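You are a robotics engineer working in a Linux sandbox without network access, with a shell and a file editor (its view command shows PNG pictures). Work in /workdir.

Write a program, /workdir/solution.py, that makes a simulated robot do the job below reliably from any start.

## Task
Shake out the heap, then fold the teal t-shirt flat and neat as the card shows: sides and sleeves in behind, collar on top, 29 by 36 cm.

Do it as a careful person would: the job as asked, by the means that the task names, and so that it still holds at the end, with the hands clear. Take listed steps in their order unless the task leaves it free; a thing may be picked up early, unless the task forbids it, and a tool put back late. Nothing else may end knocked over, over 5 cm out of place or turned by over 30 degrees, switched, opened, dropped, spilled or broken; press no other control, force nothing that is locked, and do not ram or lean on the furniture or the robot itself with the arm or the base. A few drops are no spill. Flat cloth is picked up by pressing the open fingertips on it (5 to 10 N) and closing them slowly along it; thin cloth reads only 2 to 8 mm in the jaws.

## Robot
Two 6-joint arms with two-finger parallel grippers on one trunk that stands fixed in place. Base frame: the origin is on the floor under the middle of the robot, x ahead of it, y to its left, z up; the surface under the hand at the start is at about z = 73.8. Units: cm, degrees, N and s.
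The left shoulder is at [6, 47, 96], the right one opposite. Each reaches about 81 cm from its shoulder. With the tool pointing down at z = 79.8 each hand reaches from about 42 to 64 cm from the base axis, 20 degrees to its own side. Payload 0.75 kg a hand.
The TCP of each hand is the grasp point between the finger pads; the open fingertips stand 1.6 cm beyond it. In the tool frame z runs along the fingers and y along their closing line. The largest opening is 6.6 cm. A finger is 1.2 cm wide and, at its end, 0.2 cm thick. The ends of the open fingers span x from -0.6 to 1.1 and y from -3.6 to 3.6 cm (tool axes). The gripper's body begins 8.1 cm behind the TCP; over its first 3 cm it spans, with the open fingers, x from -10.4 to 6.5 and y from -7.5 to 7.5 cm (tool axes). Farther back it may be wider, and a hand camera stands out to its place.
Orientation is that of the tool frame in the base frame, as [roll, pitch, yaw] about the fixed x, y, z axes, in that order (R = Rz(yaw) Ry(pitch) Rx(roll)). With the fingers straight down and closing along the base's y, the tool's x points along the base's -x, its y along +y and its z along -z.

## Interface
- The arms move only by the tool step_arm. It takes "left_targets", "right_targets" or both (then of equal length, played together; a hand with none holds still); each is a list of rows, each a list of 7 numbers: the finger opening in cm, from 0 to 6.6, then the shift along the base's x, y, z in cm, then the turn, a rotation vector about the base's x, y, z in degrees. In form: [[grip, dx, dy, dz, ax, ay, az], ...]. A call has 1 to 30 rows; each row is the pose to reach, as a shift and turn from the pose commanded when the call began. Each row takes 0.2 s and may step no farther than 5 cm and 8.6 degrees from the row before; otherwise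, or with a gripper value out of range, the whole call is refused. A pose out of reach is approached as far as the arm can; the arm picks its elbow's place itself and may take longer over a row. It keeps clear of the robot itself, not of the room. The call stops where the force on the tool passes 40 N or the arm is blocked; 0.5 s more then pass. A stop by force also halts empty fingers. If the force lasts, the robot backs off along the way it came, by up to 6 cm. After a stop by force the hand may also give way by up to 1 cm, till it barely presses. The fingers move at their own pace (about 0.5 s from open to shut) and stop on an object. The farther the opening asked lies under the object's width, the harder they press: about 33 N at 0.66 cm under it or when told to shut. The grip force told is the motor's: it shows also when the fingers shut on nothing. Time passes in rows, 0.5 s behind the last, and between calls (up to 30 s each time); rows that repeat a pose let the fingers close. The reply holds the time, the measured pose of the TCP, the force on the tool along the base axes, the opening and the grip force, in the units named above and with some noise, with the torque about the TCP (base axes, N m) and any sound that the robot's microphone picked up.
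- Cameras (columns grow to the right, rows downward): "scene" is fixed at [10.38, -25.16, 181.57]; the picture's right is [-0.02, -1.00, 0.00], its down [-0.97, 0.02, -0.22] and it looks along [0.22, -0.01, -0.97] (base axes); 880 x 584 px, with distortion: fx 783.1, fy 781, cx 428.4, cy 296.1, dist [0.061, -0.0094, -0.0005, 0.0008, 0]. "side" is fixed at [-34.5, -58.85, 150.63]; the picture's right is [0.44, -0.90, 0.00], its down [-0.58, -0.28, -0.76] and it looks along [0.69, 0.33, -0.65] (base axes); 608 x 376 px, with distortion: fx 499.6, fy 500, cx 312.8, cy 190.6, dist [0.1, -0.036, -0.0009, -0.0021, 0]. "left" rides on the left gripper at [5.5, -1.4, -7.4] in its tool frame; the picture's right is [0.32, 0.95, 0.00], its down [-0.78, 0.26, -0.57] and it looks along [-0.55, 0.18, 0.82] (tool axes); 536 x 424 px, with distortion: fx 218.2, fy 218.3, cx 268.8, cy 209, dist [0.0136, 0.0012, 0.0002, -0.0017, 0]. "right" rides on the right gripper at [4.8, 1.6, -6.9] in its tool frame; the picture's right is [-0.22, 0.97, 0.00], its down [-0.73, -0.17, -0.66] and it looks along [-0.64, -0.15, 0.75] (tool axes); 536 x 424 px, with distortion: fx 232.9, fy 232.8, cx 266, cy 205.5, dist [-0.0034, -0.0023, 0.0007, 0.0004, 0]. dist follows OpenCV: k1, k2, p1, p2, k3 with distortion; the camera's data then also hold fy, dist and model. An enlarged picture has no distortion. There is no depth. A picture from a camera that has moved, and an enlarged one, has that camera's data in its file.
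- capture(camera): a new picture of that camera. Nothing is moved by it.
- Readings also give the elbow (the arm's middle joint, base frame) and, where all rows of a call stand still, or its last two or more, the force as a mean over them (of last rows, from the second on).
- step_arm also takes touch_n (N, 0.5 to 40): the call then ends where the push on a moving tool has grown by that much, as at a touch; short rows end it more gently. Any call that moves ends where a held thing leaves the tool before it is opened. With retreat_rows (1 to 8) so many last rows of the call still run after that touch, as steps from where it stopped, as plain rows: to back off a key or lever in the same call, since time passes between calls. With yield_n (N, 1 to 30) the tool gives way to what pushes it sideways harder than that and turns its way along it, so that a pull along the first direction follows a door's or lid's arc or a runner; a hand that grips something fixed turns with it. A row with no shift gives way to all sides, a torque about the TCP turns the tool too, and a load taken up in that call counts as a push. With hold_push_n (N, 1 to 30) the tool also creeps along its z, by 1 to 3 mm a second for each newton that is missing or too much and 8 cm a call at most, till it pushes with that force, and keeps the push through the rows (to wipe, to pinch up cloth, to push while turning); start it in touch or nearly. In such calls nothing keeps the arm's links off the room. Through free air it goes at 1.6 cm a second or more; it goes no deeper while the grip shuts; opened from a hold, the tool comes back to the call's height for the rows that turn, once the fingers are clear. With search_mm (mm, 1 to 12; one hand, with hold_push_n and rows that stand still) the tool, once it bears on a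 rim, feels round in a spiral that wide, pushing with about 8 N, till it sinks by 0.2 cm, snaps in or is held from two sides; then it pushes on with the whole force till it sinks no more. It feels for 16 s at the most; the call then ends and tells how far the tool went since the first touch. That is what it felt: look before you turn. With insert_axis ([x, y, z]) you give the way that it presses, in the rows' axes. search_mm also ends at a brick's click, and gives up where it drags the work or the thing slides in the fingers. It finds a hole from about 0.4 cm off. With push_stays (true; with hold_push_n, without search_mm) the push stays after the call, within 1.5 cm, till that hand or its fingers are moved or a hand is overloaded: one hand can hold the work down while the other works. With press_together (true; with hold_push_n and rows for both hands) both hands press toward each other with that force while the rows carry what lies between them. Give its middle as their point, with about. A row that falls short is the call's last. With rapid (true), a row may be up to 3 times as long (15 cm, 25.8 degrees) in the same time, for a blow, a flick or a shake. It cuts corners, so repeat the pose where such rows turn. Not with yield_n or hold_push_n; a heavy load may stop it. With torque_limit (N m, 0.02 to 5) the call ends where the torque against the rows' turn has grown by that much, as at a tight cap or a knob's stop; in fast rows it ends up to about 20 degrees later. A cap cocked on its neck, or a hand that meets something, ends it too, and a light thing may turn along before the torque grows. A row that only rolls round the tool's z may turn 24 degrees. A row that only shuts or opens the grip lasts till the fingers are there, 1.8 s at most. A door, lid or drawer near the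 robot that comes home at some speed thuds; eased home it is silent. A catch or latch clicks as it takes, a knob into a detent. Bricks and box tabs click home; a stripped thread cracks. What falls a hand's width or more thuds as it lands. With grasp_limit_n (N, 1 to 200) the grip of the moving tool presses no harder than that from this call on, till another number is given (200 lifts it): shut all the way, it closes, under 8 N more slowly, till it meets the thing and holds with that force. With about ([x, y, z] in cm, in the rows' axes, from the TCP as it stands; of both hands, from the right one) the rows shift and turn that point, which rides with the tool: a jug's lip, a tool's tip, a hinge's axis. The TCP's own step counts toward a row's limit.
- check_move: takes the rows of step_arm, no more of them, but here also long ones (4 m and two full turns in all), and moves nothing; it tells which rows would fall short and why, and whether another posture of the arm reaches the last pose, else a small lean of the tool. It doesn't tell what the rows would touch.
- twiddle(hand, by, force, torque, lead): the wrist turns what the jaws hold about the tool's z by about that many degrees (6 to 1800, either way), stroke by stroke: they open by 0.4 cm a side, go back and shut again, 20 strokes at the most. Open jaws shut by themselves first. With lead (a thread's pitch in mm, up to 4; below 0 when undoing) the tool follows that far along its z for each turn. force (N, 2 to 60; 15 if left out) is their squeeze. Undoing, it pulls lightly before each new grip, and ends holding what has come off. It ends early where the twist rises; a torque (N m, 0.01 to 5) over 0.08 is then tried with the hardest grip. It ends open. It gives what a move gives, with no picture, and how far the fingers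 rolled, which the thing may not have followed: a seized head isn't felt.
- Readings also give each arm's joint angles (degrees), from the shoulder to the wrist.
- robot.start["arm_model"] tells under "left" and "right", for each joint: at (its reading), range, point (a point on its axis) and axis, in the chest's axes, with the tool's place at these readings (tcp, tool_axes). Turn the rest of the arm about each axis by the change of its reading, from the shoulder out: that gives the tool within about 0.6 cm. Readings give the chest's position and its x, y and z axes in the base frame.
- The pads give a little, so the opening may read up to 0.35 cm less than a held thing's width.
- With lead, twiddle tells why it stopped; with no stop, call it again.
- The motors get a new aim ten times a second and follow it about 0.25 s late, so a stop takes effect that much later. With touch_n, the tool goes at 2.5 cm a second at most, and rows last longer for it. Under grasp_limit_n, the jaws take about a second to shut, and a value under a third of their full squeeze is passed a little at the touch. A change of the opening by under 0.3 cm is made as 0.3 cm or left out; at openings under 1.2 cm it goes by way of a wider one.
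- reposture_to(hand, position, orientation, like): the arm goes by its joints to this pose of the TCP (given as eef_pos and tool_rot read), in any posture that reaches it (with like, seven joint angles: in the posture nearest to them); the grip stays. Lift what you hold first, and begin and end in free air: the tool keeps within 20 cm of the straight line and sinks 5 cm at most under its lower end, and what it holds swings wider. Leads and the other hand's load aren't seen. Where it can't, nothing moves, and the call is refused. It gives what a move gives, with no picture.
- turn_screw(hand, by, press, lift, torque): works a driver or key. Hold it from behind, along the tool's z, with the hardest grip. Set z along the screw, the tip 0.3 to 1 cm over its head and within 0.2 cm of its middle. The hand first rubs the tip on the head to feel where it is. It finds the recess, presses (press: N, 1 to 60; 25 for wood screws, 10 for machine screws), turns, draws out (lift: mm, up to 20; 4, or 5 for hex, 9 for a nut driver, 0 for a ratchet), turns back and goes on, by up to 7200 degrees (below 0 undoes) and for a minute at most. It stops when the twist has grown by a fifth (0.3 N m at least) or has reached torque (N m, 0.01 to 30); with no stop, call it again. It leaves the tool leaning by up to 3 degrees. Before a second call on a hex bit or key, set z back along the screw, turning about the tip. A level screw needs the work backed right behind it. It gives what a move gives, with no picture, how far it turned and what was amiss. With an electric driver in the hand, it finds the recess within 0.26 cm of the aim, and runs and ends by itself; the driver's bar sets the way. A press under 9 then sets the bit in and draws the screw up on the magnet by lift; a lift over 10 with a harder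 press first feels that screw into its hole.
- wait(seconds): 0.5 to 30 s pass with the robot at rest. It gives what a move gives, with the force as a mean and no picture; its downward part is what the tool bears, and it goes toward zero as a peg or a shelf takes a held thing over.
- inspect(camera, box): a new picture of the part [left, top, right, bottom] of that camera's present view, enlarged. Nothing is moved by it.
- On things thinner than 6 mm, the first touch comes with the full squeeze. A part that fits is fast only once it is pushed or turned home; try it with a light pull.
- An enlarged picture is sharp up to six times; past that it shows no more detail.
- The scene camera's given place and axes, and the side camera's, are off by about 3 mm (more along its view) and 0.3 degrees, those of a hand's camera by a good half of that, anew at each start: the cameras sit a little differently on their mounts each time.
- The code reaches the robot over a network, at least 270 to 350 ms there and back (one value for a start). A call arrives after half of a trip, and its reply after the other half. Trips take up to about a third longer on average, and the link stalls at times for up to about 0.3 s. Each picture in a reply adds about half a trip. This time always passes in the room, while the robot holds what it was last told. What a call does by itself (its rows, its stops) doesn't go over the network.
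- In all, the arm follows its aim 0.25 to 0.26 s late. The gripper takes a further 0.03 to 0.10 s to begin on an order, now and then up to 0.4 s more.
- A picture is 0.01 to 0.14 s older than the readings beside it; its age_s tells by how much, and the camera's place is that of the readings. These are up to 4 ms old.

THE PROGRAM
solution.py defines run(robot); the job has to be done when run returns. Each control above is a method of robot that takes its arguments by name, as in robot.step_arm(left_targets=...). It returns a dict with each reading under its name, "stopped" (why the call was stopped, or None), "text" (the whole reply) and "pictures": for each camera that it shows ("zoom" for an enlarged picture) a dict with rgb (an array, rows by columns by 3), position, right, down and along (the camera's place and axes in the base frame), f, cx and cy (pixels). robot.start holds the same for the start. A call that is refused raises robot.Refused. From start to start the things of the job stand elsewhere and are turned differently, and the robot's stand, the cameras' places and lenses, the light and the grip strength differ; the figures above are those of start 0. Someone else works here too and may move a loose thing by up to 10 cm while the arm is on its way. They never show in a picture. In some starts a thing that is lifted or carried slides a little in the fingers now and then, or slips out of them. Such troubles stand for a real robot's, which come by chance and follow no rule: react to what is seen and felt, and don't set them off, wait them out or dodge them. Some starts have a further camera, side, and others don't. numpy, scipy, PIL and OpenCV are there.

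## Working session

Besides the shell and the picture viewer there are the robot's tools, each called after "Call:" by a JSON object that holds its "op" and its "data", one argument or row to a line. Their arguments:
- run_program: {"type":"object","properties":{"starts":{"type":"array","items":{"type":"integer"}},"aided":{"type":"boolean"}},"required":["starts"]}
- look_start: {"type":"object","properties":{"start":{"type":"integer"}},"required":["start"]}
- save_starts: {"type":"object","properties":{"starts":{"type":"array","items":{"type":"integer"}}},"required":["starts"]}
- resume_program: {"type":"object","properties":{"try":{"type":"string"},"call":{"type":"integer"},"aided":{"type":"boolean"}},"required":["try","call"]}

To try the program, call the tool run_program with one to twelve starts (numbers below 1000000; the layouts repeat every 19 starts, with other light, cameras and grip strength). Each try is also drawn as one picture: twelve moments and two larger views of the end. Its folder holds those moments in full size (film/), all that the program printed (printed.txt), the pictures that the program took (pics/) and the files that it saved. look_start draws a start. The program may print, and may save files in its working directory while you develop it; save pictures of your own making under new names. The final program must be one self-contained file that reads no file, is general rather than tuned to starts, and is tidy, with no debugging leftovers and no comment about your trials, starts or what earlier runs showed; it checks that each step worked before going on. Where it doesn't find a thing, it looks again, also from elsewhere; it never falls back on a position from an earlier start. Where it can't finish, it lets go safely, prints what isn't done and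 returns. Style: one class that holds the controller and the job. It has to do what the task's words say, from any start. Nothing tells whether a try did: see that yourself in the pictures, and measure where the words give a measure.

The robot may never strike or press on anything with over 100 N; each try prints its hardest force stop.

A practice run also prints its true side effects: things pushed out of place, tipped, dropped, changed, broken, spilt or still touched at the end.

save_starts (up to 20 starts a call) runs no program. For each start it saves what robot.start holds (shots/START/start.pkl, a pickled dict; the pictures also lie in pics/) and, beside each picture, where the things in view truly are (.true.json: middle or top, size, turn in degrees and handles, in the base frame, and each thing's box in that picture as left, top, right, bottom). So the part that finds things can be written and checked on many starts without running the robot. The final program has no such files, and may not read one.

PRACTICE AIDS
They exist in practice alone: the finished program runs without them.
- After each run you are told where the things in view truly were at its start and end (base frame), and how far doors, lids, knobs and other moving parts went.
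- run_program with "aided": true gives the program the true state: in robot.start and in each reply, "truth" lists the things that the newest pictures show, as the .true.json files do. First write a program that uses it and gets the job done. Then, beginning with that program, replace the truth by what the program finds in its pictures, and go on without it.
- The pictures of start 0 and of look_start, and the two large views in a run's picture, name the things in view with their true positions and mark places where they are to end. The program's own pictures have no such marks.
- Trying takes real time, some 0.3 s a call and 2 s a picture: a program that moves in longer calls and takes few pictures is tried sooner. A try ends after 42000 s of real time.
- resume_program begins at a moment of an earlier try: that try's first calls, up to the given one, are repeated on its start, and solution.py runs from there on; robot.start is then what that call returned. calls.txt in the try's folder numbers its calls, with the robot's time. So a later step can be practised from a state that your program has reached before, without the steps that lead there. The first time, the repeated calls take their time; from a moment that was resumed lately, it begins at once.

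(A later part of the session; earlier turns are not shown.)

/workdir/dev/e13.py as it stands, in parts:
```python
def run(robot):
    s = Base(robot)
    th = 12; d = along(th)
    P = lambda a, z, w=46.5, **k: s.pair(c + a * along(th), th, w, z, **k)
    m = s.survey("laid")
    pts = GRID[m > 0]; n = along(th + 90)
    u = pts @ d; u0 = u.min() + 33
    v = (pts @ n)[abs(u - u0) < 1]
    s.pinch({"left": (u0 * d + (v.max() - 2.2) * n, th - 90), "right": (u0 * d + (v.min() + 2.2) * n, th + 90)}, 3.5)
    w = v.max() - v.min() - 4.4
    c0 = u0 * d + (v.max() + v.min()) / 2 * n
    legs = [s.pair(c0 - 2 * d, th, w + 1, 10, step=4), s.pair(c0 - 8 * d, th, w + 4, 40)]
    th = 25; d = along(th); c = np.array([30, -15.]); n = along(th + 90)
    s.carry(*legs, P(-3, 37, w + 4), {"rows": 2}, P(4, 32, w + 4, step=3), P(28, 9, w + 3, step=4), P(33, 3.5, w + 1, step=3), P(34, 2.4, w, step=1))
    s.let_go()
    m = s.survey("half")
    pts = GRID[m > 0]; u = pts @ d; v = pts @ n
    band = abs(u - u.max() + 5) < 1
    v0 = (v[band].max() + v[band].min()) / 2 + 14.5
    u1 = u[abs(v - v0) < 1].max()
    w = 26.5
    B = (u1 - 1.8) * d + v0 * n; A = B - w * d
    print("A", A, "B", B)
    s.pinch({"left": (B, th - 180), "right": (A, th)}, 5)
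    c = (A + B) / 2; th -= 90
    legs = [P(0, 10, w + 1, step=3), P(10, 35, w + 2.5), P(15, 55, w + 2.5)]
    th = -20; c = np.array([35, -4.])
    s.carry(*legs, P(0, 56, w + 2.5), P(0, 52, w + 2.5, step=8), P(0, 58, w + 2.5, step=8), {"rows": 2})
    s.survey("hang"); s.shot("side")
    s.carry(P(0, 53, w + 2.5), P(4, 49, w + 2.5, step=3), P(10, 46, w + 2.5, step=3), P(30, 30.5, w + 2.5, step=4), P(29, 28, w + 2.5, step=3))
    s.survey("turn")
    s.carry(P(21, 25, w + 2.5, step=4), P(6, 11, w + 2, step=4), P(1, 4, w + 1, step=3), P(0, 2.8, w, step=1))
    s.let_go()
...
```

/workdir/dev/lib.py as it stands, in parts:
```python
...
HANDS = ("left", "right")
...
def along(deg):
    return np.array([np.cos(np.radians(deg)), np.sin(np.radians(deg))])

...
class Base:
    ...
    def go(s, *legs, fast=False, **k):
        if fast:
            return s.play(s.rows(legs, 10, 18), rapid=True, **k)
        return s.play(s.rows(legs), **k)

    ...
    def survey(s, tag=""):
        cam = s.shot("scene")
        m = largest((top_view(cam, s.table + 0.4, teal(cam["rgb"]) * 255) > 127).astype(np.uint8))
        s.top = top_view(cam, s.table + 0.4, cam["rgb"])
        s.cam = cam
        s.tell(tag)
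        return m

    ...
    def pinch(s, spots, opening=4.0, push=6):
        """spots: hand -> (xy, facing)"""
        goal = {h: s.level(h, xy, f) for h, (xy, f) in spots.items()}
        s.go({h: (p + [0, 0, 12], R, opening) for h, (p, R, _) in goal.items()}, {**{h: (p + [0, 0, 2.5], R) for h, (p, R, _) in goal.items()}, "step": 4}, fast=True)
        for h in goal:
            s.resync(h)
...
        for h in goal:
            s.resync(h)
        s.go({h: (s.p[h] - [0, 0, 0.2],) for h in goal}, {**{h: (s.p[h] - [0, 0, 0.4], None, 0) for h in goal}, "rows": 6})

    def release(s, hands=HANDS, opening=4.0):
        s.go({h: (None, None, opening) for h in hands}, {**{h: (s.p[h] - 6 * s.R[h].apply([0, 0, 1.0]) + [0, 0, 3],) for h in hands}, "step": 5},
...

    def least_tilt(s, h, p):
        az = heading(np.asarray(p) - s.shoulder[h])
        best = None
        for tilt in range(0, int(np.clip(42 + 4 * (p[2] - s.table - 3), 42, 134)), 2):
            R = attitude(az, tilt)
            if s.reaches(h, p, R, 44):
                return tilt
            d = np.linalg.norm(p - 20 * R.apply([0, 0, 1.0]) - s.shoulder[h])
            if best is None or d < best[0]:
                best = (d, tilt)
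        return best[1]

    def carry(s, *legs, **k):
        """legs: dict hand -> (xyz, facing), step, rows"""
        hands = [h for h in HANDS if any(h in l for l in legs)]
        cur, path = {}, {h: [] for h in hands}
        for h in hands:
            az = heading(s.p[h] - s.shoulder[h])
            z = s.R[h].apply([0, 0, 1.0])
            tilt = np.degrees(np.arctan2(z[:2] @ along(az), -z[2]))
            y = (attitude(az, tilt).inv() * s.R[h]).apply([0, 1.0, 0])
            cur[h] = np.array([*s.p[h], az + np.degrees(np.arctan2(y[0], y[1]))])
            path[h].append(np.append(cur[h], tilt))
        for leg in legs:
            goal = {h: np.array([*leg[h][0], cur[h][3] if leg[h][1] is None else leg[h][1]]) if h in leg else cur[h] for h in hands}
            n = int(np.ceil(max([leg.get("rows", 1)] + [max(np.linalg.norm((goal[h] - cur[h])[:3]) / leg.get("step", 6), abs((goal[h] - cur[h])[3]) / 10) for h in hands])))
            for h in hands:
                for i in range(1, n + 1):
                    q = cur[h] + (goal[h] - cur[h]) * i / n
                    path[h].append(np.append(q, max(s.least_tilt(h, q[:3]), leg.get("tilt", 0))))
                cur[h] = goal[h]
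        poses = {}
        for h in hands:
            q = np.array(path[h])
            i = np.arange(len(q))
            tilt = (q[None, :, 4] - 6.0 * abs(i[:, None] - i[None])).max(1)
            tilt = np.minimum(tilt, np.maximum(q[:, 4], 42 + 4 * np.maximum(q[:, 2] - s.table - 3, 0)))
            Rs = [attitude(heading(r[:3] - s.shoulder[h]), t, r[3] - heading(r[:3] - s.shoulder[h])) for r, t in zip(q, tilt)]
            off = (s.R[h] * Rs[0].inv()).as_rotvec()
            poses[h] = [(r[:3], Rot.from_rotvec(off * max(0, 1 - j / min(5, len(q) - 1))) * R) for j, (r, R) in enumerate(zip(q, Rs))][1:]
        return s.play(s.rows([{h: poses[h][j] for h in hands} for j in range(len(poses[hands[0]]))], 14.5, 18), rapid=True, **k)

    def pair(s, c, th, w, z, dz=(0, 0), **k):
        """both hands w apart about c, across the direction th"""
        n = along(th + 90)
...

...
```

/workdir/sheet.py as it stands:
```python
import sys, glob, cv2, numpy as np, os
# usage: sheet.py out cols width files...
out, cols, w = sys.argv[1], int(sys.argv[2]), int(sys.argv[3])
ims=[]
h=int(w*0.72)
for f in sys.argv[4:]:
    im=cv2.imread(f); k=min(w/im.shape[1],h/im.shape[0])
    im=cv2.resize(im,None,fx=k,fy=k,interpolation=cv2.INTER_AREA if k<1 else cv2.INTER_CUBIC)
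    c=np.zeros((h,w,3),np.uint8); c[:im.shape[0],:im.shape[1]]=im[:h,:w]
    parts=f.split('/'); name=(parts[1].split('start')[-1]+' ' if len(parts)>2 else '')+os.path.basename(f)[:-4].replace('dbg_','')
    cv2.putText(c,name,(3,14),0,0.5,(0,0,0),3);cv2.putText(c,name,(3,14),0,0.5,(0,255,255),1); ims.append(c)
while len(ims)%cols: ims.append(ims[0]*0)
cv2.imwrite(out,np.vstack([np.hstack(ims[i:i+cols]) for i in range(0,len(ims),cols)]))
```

View /workdir/view/a.png

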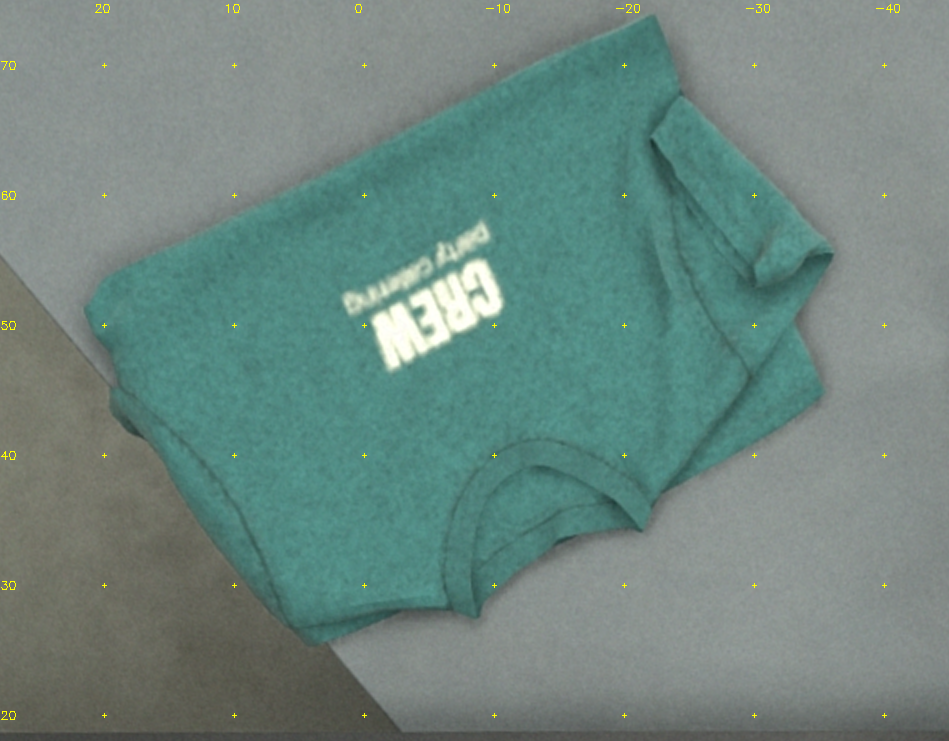

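```bash
cd /workdir; python3 - <<'EOF'
t=open('/workdir/dev/lib.py').read()
a=t.index('    def least_tilt'); b=t.index('    def carry')
t=t[:a]+'''    def tilts(s, h, p):
        """least and most tilt with which the arm holds the TCP at p"""
        v = np.asarray(p) - s.shoulder[h]
        t = np.arange(-10.0, np.clip(42 + 4 * (p[2] - s.table - 3), 42, 134))
        r, z = np.hypot(v[0], v[1]) - 20 * np.sin(np.radians(t)), v[2] + 20 * np.cos(np.radians(t))
        d = np.hypot(r, z)
        half = np.degrees(np.arccos(np.minimum(d / 60.59, 1)))
        upper = np.degrees(np.arctan2(r, z)) - half
        wrist = 180 - t - upper - 2 * half
        hi = max(np.count_nonzero(wrist > 17) - 1, 0)
        ok = np.nonzero((half > 15) & (upper < 77) & (wrist < 120) & (t >= 0))[0]
        return t[min(ok[0] if len(ok) else hi, hi)], t[hi]

'''+t[b:]
t=t.replace('path[h].append(np.append(cur[h], tilt))','path[h].append(np.append(cur[h], [tilt, tilt]))')
t=t.replace('path[h].append(np.append(q, max(s.least_tilt(h, q[:3]), leg.get("tilt", 0))))','path[h].append(np.append(q, s.tilts(h, q[:3])))')
t=t.replace('tilt = np.minimum(tilt, np.maximum(q[:, 4], 42 + 4 * np.maximum(q[:, 2] - s.table - 3, 0)))','tilt = np.minimum(tilt, q[:, 5])')
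t=t.replace('''"rows": 6})

    def release''','''"rows": 4})
        if s.last["stopped"]:
            s.go({h: (s.p[h] - [0, 0, 0.3], None, 0) for h in goal})

    def release''')
open('/workdir/dev/lib.py','w').write(t)
t=open('/workdir/dev/e13.py').read()
a=t.index('    m = s.survey("laid")'); b=t.index('    c = (A + B) / 2')
t=t[:a]+'''    th = 25; d = along(th)
    A = np.array([27.6, -0.6]) + 1.0 * d; B = np.array([57.7, 13.4]) - 1.0 * d
    w = np.linalg.norm(A - B)
    s.pinch({"left": (B, th - 90), "right": (A, th + 90)}, 4.5)
    def P(a, z, w, **k):
        leg = s.pair(c + a * along(th), th, w, z, **k)
        return {**leg, **{h: (leg[h][0], leg[h][1] + 90) for h in HANDS}}
'''+t[b:]
open('/workdir/dev/e14.py','w').write(t)
EOF
cat dev/lib.py dev/e14.py > solution.py; python3 dev/mock.py 015_start0 10 | grep -E "MOCK|UNRE|Error|^A"
```

```text
   MOCK short left 12 [ 6.430e+01 -1.000e-01  1.288e+02] None
```

Call:
{"op": "resume_program", "data": {
  "try": "015_start0",
  "call": 45,
  "aided": true
}}

```text
start 0: the program ran to its end; ended at 151 s after 14 calls; force stops 0; side effects: none; picture: runs/016_start0/film.png
truly, at the start (base frame, cm): teal t-shirt middle [35.5, -13.3, 78.2], its own corners (two of the hem, then the upper outer ends) [[42.1, -20.0, 74.2], [33.3, -13.7, 74.0], [50.2, -11.4, 75.0], [35.3, -22.4, 74.0]], the middle of its top edge [30.8, -2.9, 74.3], 12% lying open; folding card middle [37.9, -62.9, 83.7], turned -141.0 degrees
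truly, at the end (base frame, cm): teal t-shirt middle [46.7, -2.7, 75.1], its own corners (two of the hem, then the upper outer ends) [[42.0, 11.2, 74.3], [59.1, 4.6, 74.0], [44.7, -12.0, 75.4], [41.3, -10.0, 74.0]], the middle of its top edge [38.9, -24.5, 74.0], 37% lying open; folding card middle [37.9, -62.9, 83.7], turned -141.0 degrees
.4 -0.  -0.1] F [0.6, -0.8, 1.1] w 4.50 gf 0.1 | r [28.65, -0.42, 78.64] err [ 0.1 -0.2  0.7] F [-0.2, 0.5, 1.5] w 4.50 gf 0.0
#2 step_arm real 21/24 t=122.9 | l [56.72, 12.81, 75.96] err [ 0.  -0.4 -0.2] F [-1.4, 1.2, 9.2] w 4.53 gf 0.1 | r [28.66, -0.15, 75.67] err [ 0.2  0.  -0.5] F [-2.3, -3.3, 10.4] w 4.47 gf 0.0
#3 step_arm real 95/119 t=130.1 | l [56.47, 12.15, 76.0] err [-0.2 -0.7  0.4] F [-4.8, 1.5, 10.5] w 0.23 gf 33.4 | r [29.22, -0.03, 75.65] err [0.6 0.1 0.4] F [0.7, -0.2, 9.2] w 0.40 gf 12.1
#4 step_arm real 38/157 t=134.0 | l [62.12, -1.57, 123.69] err [ 21.4 -13.4  -8.1] F [-3.8, -1.5, 1.4] w 0.20 gf 33.0 | r [34.34, -13.87, 127.81] err [ 5.1  6.  -4. ] F [5.0, 2.2, 0.0] w 0.38 gf 11.1 left hand out of reach, approached as far as the arm can: row 13 (row 13: the arm is stretched; short by 4.5 cm and 7.0 degrees)
#5 capture real 3/160
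   TRUTH hang [[59.1, -0.7, 74.0], [61.1, -11.2, 90.4], [40.2, -7.4, 107.7], [40.3, -16.1, 77.5]] neck [31.4, -15.6, 114.3] open 0.12 top 127.9
#6 capture real 4/164
#7 step_arm real 33/196 t=139.9 | l [67.31, 1.16, 100.52] err [-0.7 -0.8 -1.3] F [0.9, -7.0, 0.8] w 0.20 gf 32.8 | r [55.54, -28.68, 102.13] err [-0.9  1.1  0.3] F [1.1, 4.5, 0.1] w 0.35 gf 10.6
#8 capture real 4/200
   TRUTH turn [[43.2, 10.0, 74.4], [61.4, 3.0, 74.0], [55.4, -18.3, 81.4], [42.3, -11.7, 74.0]] neck [57.2, -33.4, 88.9] open 0.35 top 102.0
#9 step_arm real 32/232 t=144.3 | l [40.79, 11.44, 77.35] err [0.5 0.8 0.8] F [-1.3, -6.9, 0.8] w 0.20 gf 32.9 | r [28.98, -18.46, 77.62] err [-0.7  0.2  1. ] F [1.7, 6.4, 1.4] w 0.40 gf 11.6
#10 step_arm real 13/244 t=145.6 | l [41.98, 13.27, 77.1] err [1.6 2.4 0.5] F [-0.5, 0.2, 1.4] w 3.50 gf 0.1 | r [28.85, -19.18, 77.25] err [-0.7 -0.3  0.7] F [0.8, 1.1, -0.2] w 3.50 gf 0.1
#11 step_arm real 18/262 t=147.5 | l [38.35, 17.16, 99.72] err [ 1.4  2.7 -1.1] F [1.1, -0.6, -1.1] w 3.50 gf 0.0 | r [26.74, -22.53, 100.65] err [-0.5 -0.9 -0.1] F [0.9, 0.6, -1.2] w 3.50 gf 0.0
#12 step_arm real 3/265 t=149.2 | l [36.8, 30.0, 107.11] err [  4.8 -18.   -8.9] F [1.8, -1.6, 1.3] w 4.70 gf 0.0 | r [27.97, -32.73, 105.59] err [ -4.   25.3 -10.4] F [-0.8, 0.7, -0.5] w 4.72 gf 0.0 right hand out of reach, approached as far as the arm can: row 4 (row 4: joint 6 at its end (1 is at the shoulder); short by 4.1 cm and 18.0 degrees)
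#13 capture real 1/266
   TRUTH done [[42.0, 11.2, 74.3], [59.1, 4.6, 74.0], [44.7, -12.0, 75.4], [41.3, -10.0, 74.0]] neck [38.9, -24.5, 74.0] open 0.37 top 79.8
#14 capture real 1/267
```

```bash
cd /workdir; grep -E "approach|STOP" runs/016_start0/printed.txt | cut -c1-400; python3 sheet.py view/a.png 2 700 $(ls runs/016_start0/pics/*.png | tail -5 | head -4)
```

```text
#4 step_arm real 38/157 t=134.0 | l [62.12, -1.57, 123.69] err [ 21.4 -13.4  -8.1] F [-3.8, -1.5, 1.4] w 0.20 gf 33.0 | r [34.34, -13.87, 127.81] err [ 5.1  6.  -4. ] F [5.0, 2.2, 0.0] w 0.38 gf 11.1 left hand out of reach, approached as far as the arm can: row 13 (row 13: the arm is stretched; short by 4.5 cm and 7.0 degrees)
#12 step_arm real 3/265 t=149.2 | l [36.8, 30.0, 107.11] err [  4.8 -18.   -8.9] F [1.8, -1.6, 1.3] w 4.70 gf 0.0 | r [27.97, -32.73, 105.59] err [ -4.   25.3 -10.4] F [-0.8, 0.7, -0.5] w 4.72 gf 0.0 right hand out of reach, approached as far as the arm can: row 4 (row 4: joint 6 at its end (1 is at the shoulder); short by 4.1 cm and 18.0 degrees)
```

View /workdir/view/a.png

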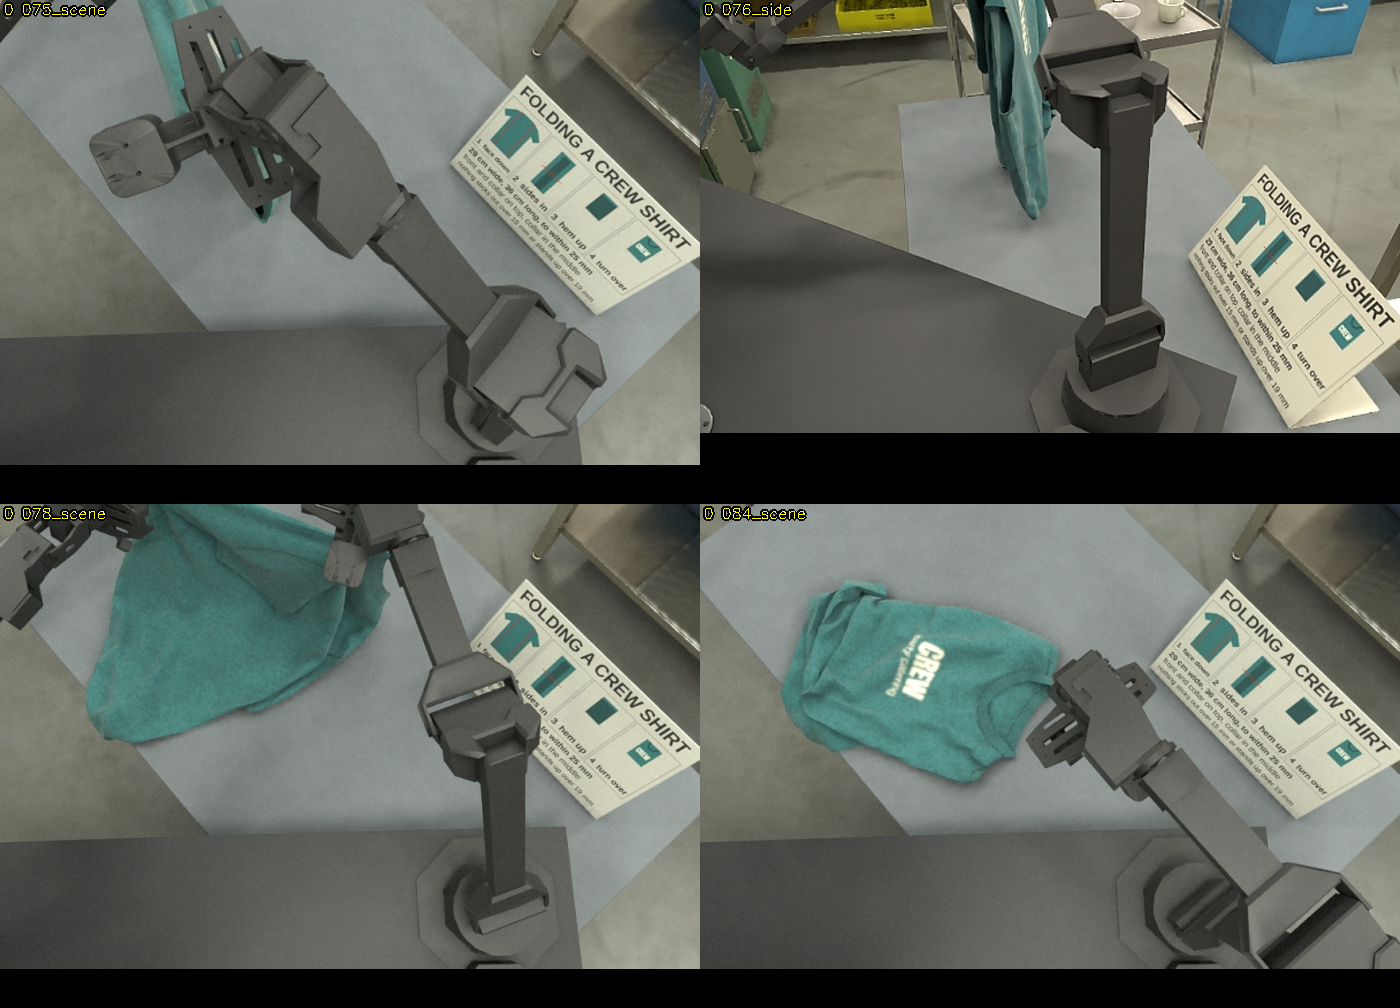

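```bash
cd /workdir; ls; ls dev; wc -l dev/*.py; cat dev/lib.py
```

```text
dev
geo.py
mont.py
pics
runs
sheet.py
shots
solution.py
start0
topv.py
view
cardrect.py
e10.py
e11.py
e12.py
e13.py
e14.py
e2.py
e3.py
e4.py
e5.py
e6.py
e7.py
e8.py
e9.py
lay.py
lib.py
mock.py
search.py
tab.py
tables.pkl
   11 dev/cardrect.py
   42 dev/e10.py
   41 dev/e11.py
   20 dev/e12.py
   35 dev/e13.py
   22 dev/e14.py
   63 dev/e2.py
   12 dev/e3.py
   34 dev/e4.py
   26 dev/e5.py
   16 dev/e6.py
   14 dev/e7.py
   18 dev/e8.py
   27 dev/e9.py
   22 dev/lay.py
  342 dev/lib.py
   49 dev/mock.py
   25 dev/search.py
   47 dev/tab.py
  866 total
import time, pickle
import cv2
import numpy as np
from scipy.spatial.transform import Rotation as Rot

HANDS = ("left", "right")
OTHER = {"left": "right", "right": "left"}
OPEN = 6.6
TIP = 1.6
DOWN = Rot.from_euler("xyz", [180, 0, 180], degrees=True)
X1, Y1, PPC, MAPW, MAPH = 125.0, 70.0, 4, 680, 520


def unit(v):
    v = np.asarray(v, float)
    return v / max(np.linalg.norm(v), 1e-9)

def heading(v):
    return float(np.degrees(np.arctan2(v[1], v[0])))

def along(deg):
    return np.array([np.cos(np.radians(deg)), np.sin(np.radians(deg))])

def wrap(a, period=360.0):
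    return (a + period / 2) % period - period / 2

def attitude(azimuth, tilt=0.0, spin=0.0):
    """fingers lean by tilt toward azimuth; spin turns them about their own axis (ccw from above)"""
    return Rot.from_euler("ZYZ", [azimuth, -tilt, spin], degrees=True) * DOWN

def project(cam, P):
    d = np.asarray(P, float) - cam["position"]
    z = d @ cam["along"]
    x, y = d @ cam["right"] / np.maximum(z, 1e-3), d @ cam["down"] / np.maximum(z, 1e-3)
    r2 = x * x + y * y
    k1, k2, p1, p2, k3 = cam["dist"] if cam.get("dist") is not None else np.zeros(5)
    bad = (z < 1) | (r2 > 2.8) | (1 + 3 * k1 * r2 + 5 * k2 * r2 ** 2 < 0.2)
    s = 1 + r2 * (k1 + r2 * (k2 + r2 * k3))
    x, y = x * s + 2 * p1 * x * y + p2 * (r2 + 2 * x * x), y * s + p1 * (r2 + 2 * y * y) + 2 * p2 * x * y
    u = np.stack([cam["cx"] + cam["f"] * x, cam["cy"] + (cam.get("fy") or cam["f"]) * y], -1)
    u[bad] = -1e4
    return u

def rays(cam, px):
    K = np.array([[cam["f"], 0, cam["cx"]], [0, cam.get("fy") or cam["f"], cam["cy"]], [0, 0, 1.0]])
    n = cv2.undistortPoints(np.asarray(px, float).reshape(-1, 1, 2), K, cam.get("dist")).reshape(-1, 2)
    return n[:, :1] * cam["right"] + n[:, 1:] * cam["down"] + cam["along"]

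def to_world(px):
    px = np.asarray(px, float)
    return np.stack([X1 - px[..., 1] / PPC, Y1 - px[..., 0] / PPC], -1)

def to_map(xy):
    xy = np.asarray(xy, float)
    return np.stack([(Y1 - xy[..., 1]) * PPC, (X1 - xy[..., 0]) * PPC], -1)

GRID = to_world(np.stack(np.meshgrid(np.arange(MAPW), np.arange(MAPH)), -1))

def top_view(cam, z, img):
    u = project(cam, np.dstack([GRID, np.full(GRID.shape[:2], z)])).astype(np.float32)
    return cv2.remap(img, u[..., 0], u[..., 1], cv2.INTER_LINEAR)

def teal(rgb):
    c = cv2.GaussianBlur(rgb.astype(np.float32), (0, 0), 0.8) + 4
    r, g, b = c[..., 0], c[..., 1], c[..., 2]
    return ((r < 0.74 * g) & (b > 0.68 * g) & (b < 1.4 * g) & (g > 22)).astype(np.uint8)

def largest(mask):
    n, lab, st, _ = cv2.connectedComponentsWithStats(mask)
    if n < 2:
        return mask * 0
    return (lab == 1 + np.argmax(st[1:, 4])).astype(np.uint8)


class Base:
    def __init__(s, robot):
        s.robot = robot
        s.last = robot.start
        s.truth = None
        s.shoulder = {"left": np.array([6, 47, 96.0]), "right": np.array([6, -47, 96.0])}
        s.p, s.R, s.g = {}, {}, {}
        s.t0 = time.time()
        s.n = 0
        s.note(robot.start)
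        if 'left_eef_pos' not in s.last:
            s.call('wait', seconds=0.5)
        for h in HANDS:
            s.resync(h)
            s.g[h] = 0 if s.last[h + "_gripper_width"] < 1.5 else min(OPEN, s.last[h + "_gripper_width"])
        s.table = 73.8

    def note(s, r):
        for t in r.get("truth") or []:
            if "shirt" in t["name"]:
                s.truth = t

    def resync(s, h):
        s.p[h] = np.array(s.last[h + "_eef_pos"])
        s.R[h] = Rot.from_euler("xyz", s.last[h + "_tool_rot"], degrees=True)

    def call(s, name, **k):
        t = time.time()
        r = getattr(s.robot, name)(**k)
        s.n += 1
        s.note(r)
        msg = "#%d %s real %.0f/%.0f" % (s.n, name, time.time() - t, time.time() - s.t0)
        if "left_eef_pos" in r:
            s.last = r
            msg += " t=%.1f" % r["clock"]
            for h in HANDS:
                if h + "_targets" in k:
                    msg += " | %s %s err %s F %s w %.2f gf %.1f" % (h[0], r[h + "_eef_pos"], np.round(r[h + "_eef_pos"] - s.p[h], 1), r[h + "_force"], r[h + "_gripper_width"], r[h + "_grip_force"])
        if r.get("stopped"):
            msg += " STOPPED " + str(r["stopped"])
        extra = [l for l in r["text"].split("\n") if not l.startswith(("left_", "right_", "chest", "clock", "taken", "stops so far", "left joints", "right joints"))]
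        print(msg, *extra)
        return r

    def tell(s, tag=""):
        if s.truth:
            print("   TRUTH", tag, s.truth["own_corners"], "neck", s.truth["neck"], "open", s.truth["lies_open"], "top", s.truth["top_z"])

    def joints(s, h, p, R):
        z = R.apply([0, 0, 1.0])
        w = np.asarray(p) - 20.0 * z - s.shoulder[h]
        az, r, d = heading(w), np.hypot(w[0], w[1]), np.linalg.norm(w)
        if not 12 < d < 60.3:
            return None
        a, b = 30.59, 30.0
        bend = np.degrees(np.arccos((d * d - a * a - b * b) / (2 * a * b)))
        upper = np.degrees(np.arctan2(r, w[2]) - np.arccos((d * d + a * a - b * b) / (2 * a * d)))
        fore = Rot.from_euler("ZY", [az, upper + bend], degrees=True)
        m = (fore.inv() * R).as_matrix()
        j5, j6, j7 = np.degrees([np.arctan2(m[1, 2], m[0, 2]), np.arccos(np.clip(m[2, 2], -1, 1)), np.arctan2(m[2, 1], -m[2, 0])])
        return np.array([az, upper - 11.3, bend + 11.3, j5, j6, j7])

    def reaches(s, h, p, R, elbow=28):
        q = s.joints(h, p, R)
        return q is not None and -95 < q[1] < 68.5 and elbow < q[2] < 165 and abs(q[3]) < 100 and 12 < q[4] < 120 and abs(q[5]) < 168

    def easy(s, h, p, least=0, spin=0):
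        az = heading(np.asarray(p) - s.shoulder[h])
        for elbow in (42, 28):
            for tilt in range(least, 135 if p[2] > 85 else 41, 2):
                if s.reaches(h, p, attitude(az, tilt, spin), elbow):
                    return attitude(az, tilt, spin)
        return None

    def play(s, tracks, **k):
        """tracks: hand -> list of (p,R,g), one a row"""
        n = max(len(t) for t in tracks.values())
        for i in range(0, n, 30):
            args = dict(k)
            for h, t in tracks.items():
                part = (t + [t[-1]] * (n - len(t)))[i:i + 30]
                args[h + "_targets"] = [[float(g), *map(float, p - s.p[h]), *map(float, (R * s.R[h].inv()).as_rotvec(degrees=True))] for p, R, g in part]
                s.p[h], s.R[h], s.g[h] = part[-1]
            r = s.call("step_arm", **args)
            if r["stopped"] or "approached as far" in r["text"]:
                for h in tracks:
                    s.resync(h)
                return False
        return True

    def rows(s, legs, step=4.5, turn=7.5):
        """legs: list of dict hand->(p,R,g) (None keeps), optional 'step','rows'"""
        hands = [h for h in HANDS if any(h in l for l in legs)]
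        cur = {h: (s.p[h], s.R[h], s.g[h]) for h in hands}
        tracks = {h: [] for h in hands}
        for leg in legs:
            goal = {}
            for h in hands:
                w = tuple(leg.get(h, ())) + (None,) * 3
                goal[h] = tuple(c if v is None else v for c, v in zip(cur[h], w))
            n = leg.get("rows", 1)
            for h in hands:
                n = max(n, np.linalg.norm(goal[h][0] - cur[h][0]) / leg.get("step", step), np.degrees((goal[h][1] * cur[h][1].inv()).magnitude()) / turn)
            n = int(np.ceil(n))
            for h in hands:
                (p0, R0, g0), (p1, R1, g1) = cur[h], goal[h]
                v = (R1 * R0.inv()).as_rotvec()
                tracks[h] += [(p0 + (np.asarray(p1, float) - p0) * i / n, Rot.from_rotvec(v * i / n) * R0, g0 + (g1 - g0) * i / n if i < n else g1) for i in range(1, n + 1)]
                cur[h] = tracks[h][-1]
        return tracks

    def go(s, *legs, fast=False, **k):
        if fast:
            return s.play(s.rows(legs, 10, 18), rapid=True, **k)
        return s.play(s.rows(legs), **k)

    def at(s, h, p, least=0, spin=0, g=None):
        p = np.array(p, float)
        return (p, s.easy(h, p, least, spin), g)

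    def shot(s, camera):
        r = s.call("capture", camera=camera)
        return r["pictures"][camera]

    def survey(s, tag=""):
        cam = s.shot("scene")
        m = largest((top_view(cam, s.table + 0.4, teal(cam["rgb"]) * 255) > 127).astype(np.uint8))
        s.top = top_view(cam, s.table + 0.4, cam["rgb"])
        s.cam = cam
        s.tell(tag)
        return m

    def draw(s, tag, mask=None, pts=()):
        im = s.top[..., ::-1].copy()
        if mask is not None:
            cv2.drawContours(im, cv2.findContours(mask, cv2.RETR_LIST, cv2.CHAIN_APPROX_NONE)[0], -1, (0, 255, 255), 1)
        for p in pts:
            cv2.circle(im, tuple(int(v) for v in to_map(p[:2])), 4, (0, 0, 255), 1)
        if s.truth:
            for name, p in zip("HHSSN", s.truth["own_corners"] + [s.truth["neck"]]):
                c = s.cam["position"]; p = np.array(p); p = c + (p - c) * (s.table - c[2]) / (p[2] - c[2])
                q = tuple(int(v) for v in to_map(p[:2]))
                cv2.circle(im, q, 2, (255, 0, 255), -1); cv2.putText(im, name, q, 0, 0.4, (255, 0, 255), 1)
        cv2.imwrite("dbg_%03d_%s.png" % (s.n, tag), im)

    def zoom(s, xy, r=25):
        u = project(s.cam, np.array([[*xy[:2], s.table]]))[0]
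        k = r * s.cam["f"] / np.linalg.norm(s.cam["position"] - [*xy[:2], s.table])
        u = np.clip(u, [1.5 * k, k], [880 - 1.5 * k, 584 - k])
        return s.call("inspect", camera="scene", box=[int(u[0] - 1.5 * k), int(u[1] - k), int(u[0] + 1.5 * k), int(u[1] + k)])

    def parked(s, h, g=OPEN):
        if h == "left":
            return (np.array([32.0, 48, 116]), attitude(2, 20), g)
        return (np.array([32.0, -58, 116]), attitude(-23, 20), g)

    def facing_for(s, h, xy, close):
        az = heading(np.asarray(xy)[:2] - s.shoulder[h][:2])
        return az + wrap(close - 90 - az, 180)

    def air(s, h, p, facing, least=0, g=None):
        p = np.array(p, float)
        R = s.easy(h, p, least, facing - heading(p - s.shoulder[h]))
        if R is None:
            print("UNREACHABLE", h, p)
        return (p, R, g)

    def level(s, h, xy, facing, height=0.0, g=None, least=0):
        """fingertips at xy, height over the table, closing line level"""
        tip = np.array([xy[0], xy[1], s.table + height])
        az = heading(tip - s.shoulder[h])
        for k in np.linspace(0, 1, 11):
            for elbow in (40, 26):
                for tilt in range(least, 41, 2):
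                    R = attitude(facing + k * (az - facing), tilt)
                    p = tip - TIP * R.apply([0, 0, 1.0])
                    if s.reaches(h, p - [0, 0, 1.0], R, elbow):
                        return (p, R, g)
        print("UNREACHABLE level", h, xy)
        return (p, R, g)

    def pinch(s, spots, opening=4.0, push=6):
        """spots: hand -> (xy, facing)"""
        goal = {h: s.level(h, xy, f) for h, (xy, f) in spots.items()}
        s.go({h: (p + [0, 0, 12], R, opening) for h, (p, R, _) in goal.items()}, {**{h: (p + [0, 0, 2.5], R) for h, (p, R, _) in goal.items()}, "step": 4}, fast=True)
        for h in goal:
            s.resync(h)
        s.go({**{h: (p + [0, 0, 0.8], R) for h, (p, R, _) in goal.items()}, "rows": 2}, {"rows": 5}, hold_push_n=push)
        for h in goal:
            s.resync(h)
        s.go({h: (s.p[h] - [0, 0, 0.2],) for h in goal}, {**{h: (s.p[h] - [0, 0, 0.4], None, 0) for h in goal}, "rows": 4})
        if s.last["stopped"]:
            s.go({h: (s.p[h] - [0, 0, 0.3], None, 0) for h in goal})

    def release(s, hands=HANDS, opening=4.0):
        s.go({h: (None, None, opening) for h in hands}, {**{h: (s.p[h] - 6 * s.R[h].apply([0, 0, 1.0]) + [0, 0, 3],) for h in hands}, "step": 5},
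             {h: s.at(h, [*(s.p[h][:2] + 0.2 * (s.shoulder[h] - s.p[h])[:2]), max(108, s.p[h][2] + 3)]) for h in hands}, {h: s.parked(h) for h in hands}, fast=True)


    def tilts(s, h, p):
        """least and most tilt with which the arm holds the TCP at p"""
        v = np.asarray(p) - s.shoulder[h]
        t = np.arange(-10.0, np.clip(42 + 4 * (p[2] - s.table - 3), 42, 134))
        r, z = np.hypot(v[0], v[1]) - 20 * np.sin(np.radians(t)), v[2] + 20 * np.cos(np.radians(t))
        d = np.hypot(r, z)
        half = np.degrees(np.arccos(np.minimum(d / 60.59, 1)))
        upper = np.degrees(np.arctan2(r, z)) - half
        wrist = 180 - t - upper - 2 * half
        hi = max(np.count_nonzero(wrist > 17) - 1, 0)
        ok = np.nonzero((half > 15) & (upper < 77) & (wrist < 120) & (t >= 0))[0]
        return t[min(ok[0] if len(ok) else hi, hi)], t[hi]

    def carry(s, *legs, **k):
        """legs: dict hand -> (xyz, facing), step, rows"""
        hands = [h for h in HANDS if any(h in l for l in legs)]
        cur, path = {}, {h: [] for h in hands}
        for h in hands:
            az = heading(s.p[h] - s.shoulder[h])
            z = s.R[h].apply([0, 0, 1.0])
            tilt = np.degrees(np.arctan2(z[:2] @ along(az), -z[2]))
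            y = (attitude(az, tilt).inv() * s.R[h]).apply([0, 1.0, 0])
            cur[h] = np.array([*s.p[h], az + np.degrees(np.arctan2(y[0], y[1]))])
            path[h].append(np.append(cur[h], [tilt, tilt]))
        for leg in legs:
            goal = {h: np.array([*leg[h][0], cur[h][3] if leg[h][1] is None else leg[h][1]]) if h in leg else cur[h] for h in hands}
            n = int(np.ceil(max([leg.get("rows", 1)] + [max(np.linalg.norm((goal[h] - cur[h])[:3]) / leg.get("step", 6), abs((goal[h] - cur[h])[3]) / 10) for h in hands])))
            for h in hands:
                for i in range(1, n + 1):
                    q = cur[h] + (goal[h] - cur[h]) * i / n
                    path[h].append(np.append(q, s.tilts(h, q[:3])))
                cur[h] = goal[h]
        poses = {}
        for h in hands:
            q = np.array(path[h])
            i = np.arange(len(q))
            tilt = (q[None, :, 4] - 6.0 * abs(i[:, None] - i[None])).max(1)
            tilt = np.minimum(tilt, q[:, 5])
            Rs = [attitude(heading(r[:3] - s.shoulder[h]), t, r[3] - heading(r[:3] - s.shoulder[h])) for r, t in zip(q, tilt)]
            off = (s.R[h] * Rs[0].inv()).as_rotvec()
            poses[h] = [(r[:3], Rot.from_rotvec(off * max(0, 1 - j / min(5, len(q) - 1))) * R) for j, (r, R) in enumerate(zip(q, Rs))][1:]
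        return s.play(s.rows([{h: poses[h][j] for h in hands} for j in range(len(poses[hands[0]]))], 14.5, 18), rapid=True, **k)

    def pair(s, c, th, w, z, dz=(0, 0), **k):
        """both hands w apart about c, across the direction th"""
        n = along(th + 90)
        return dict(left=([*(c + n * w / 2), s.table + z + dz[0]], th - 90), right=([*(c - n * w / 2), s.table + z + dz[1]], th + 90), **k)

    def tension(s):
        n = unit(s.p["left"] - s.p["right"])
        return float((np.array(s.last["right_force"]) - s.last["left_force"]) @ n / 2)

    def stretch(s, want=5.0, most=8):
        for _ in range(most):
            t = s.tension()
            print("   tension %.1f span %.1f" % (t, np.linalg.norm(np.array(s.last["left_eef_pos"]) - s.last["right_eef_pos"])))
            if t > want:
                break
            n = unit((s.p["left"] - s.p["right"]) * [1, 1, 0]) * (1.2 if t < 2.5 else 0.6)
            if not s.go({"left": (s.p["left"] + n,), "right": (s.p["right"] - n,)}):
                break
        return np.linalg.norm((s.p["left"] - s.p["right"])[:2])

    def let_go(s, out=2.0, g=3.5):
        n = unit((s.p["left"] - s.p["right"]) * [1, 1, 0])
        s.go({"left": (s.p["left"] + 0.2 * n, None, g), "right": (s.p["right"] - 0.2 * n, None, g)}, {"rows": 1})
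        s.carry({"left": (s.p["left"] + out * n + [0, 0, 2], None), "right": (s.p["right"] - out * n + [0, 0, 2], None), "step": 3},
                {h: ([*(s.p[h] + 0.1 * (s.shoulder[h] - s.p[h]))[:2], s.table + 27], None) for h in HANDS})
        s.go({h: s.parked(h) for h in HANDS}, fast=True)
```

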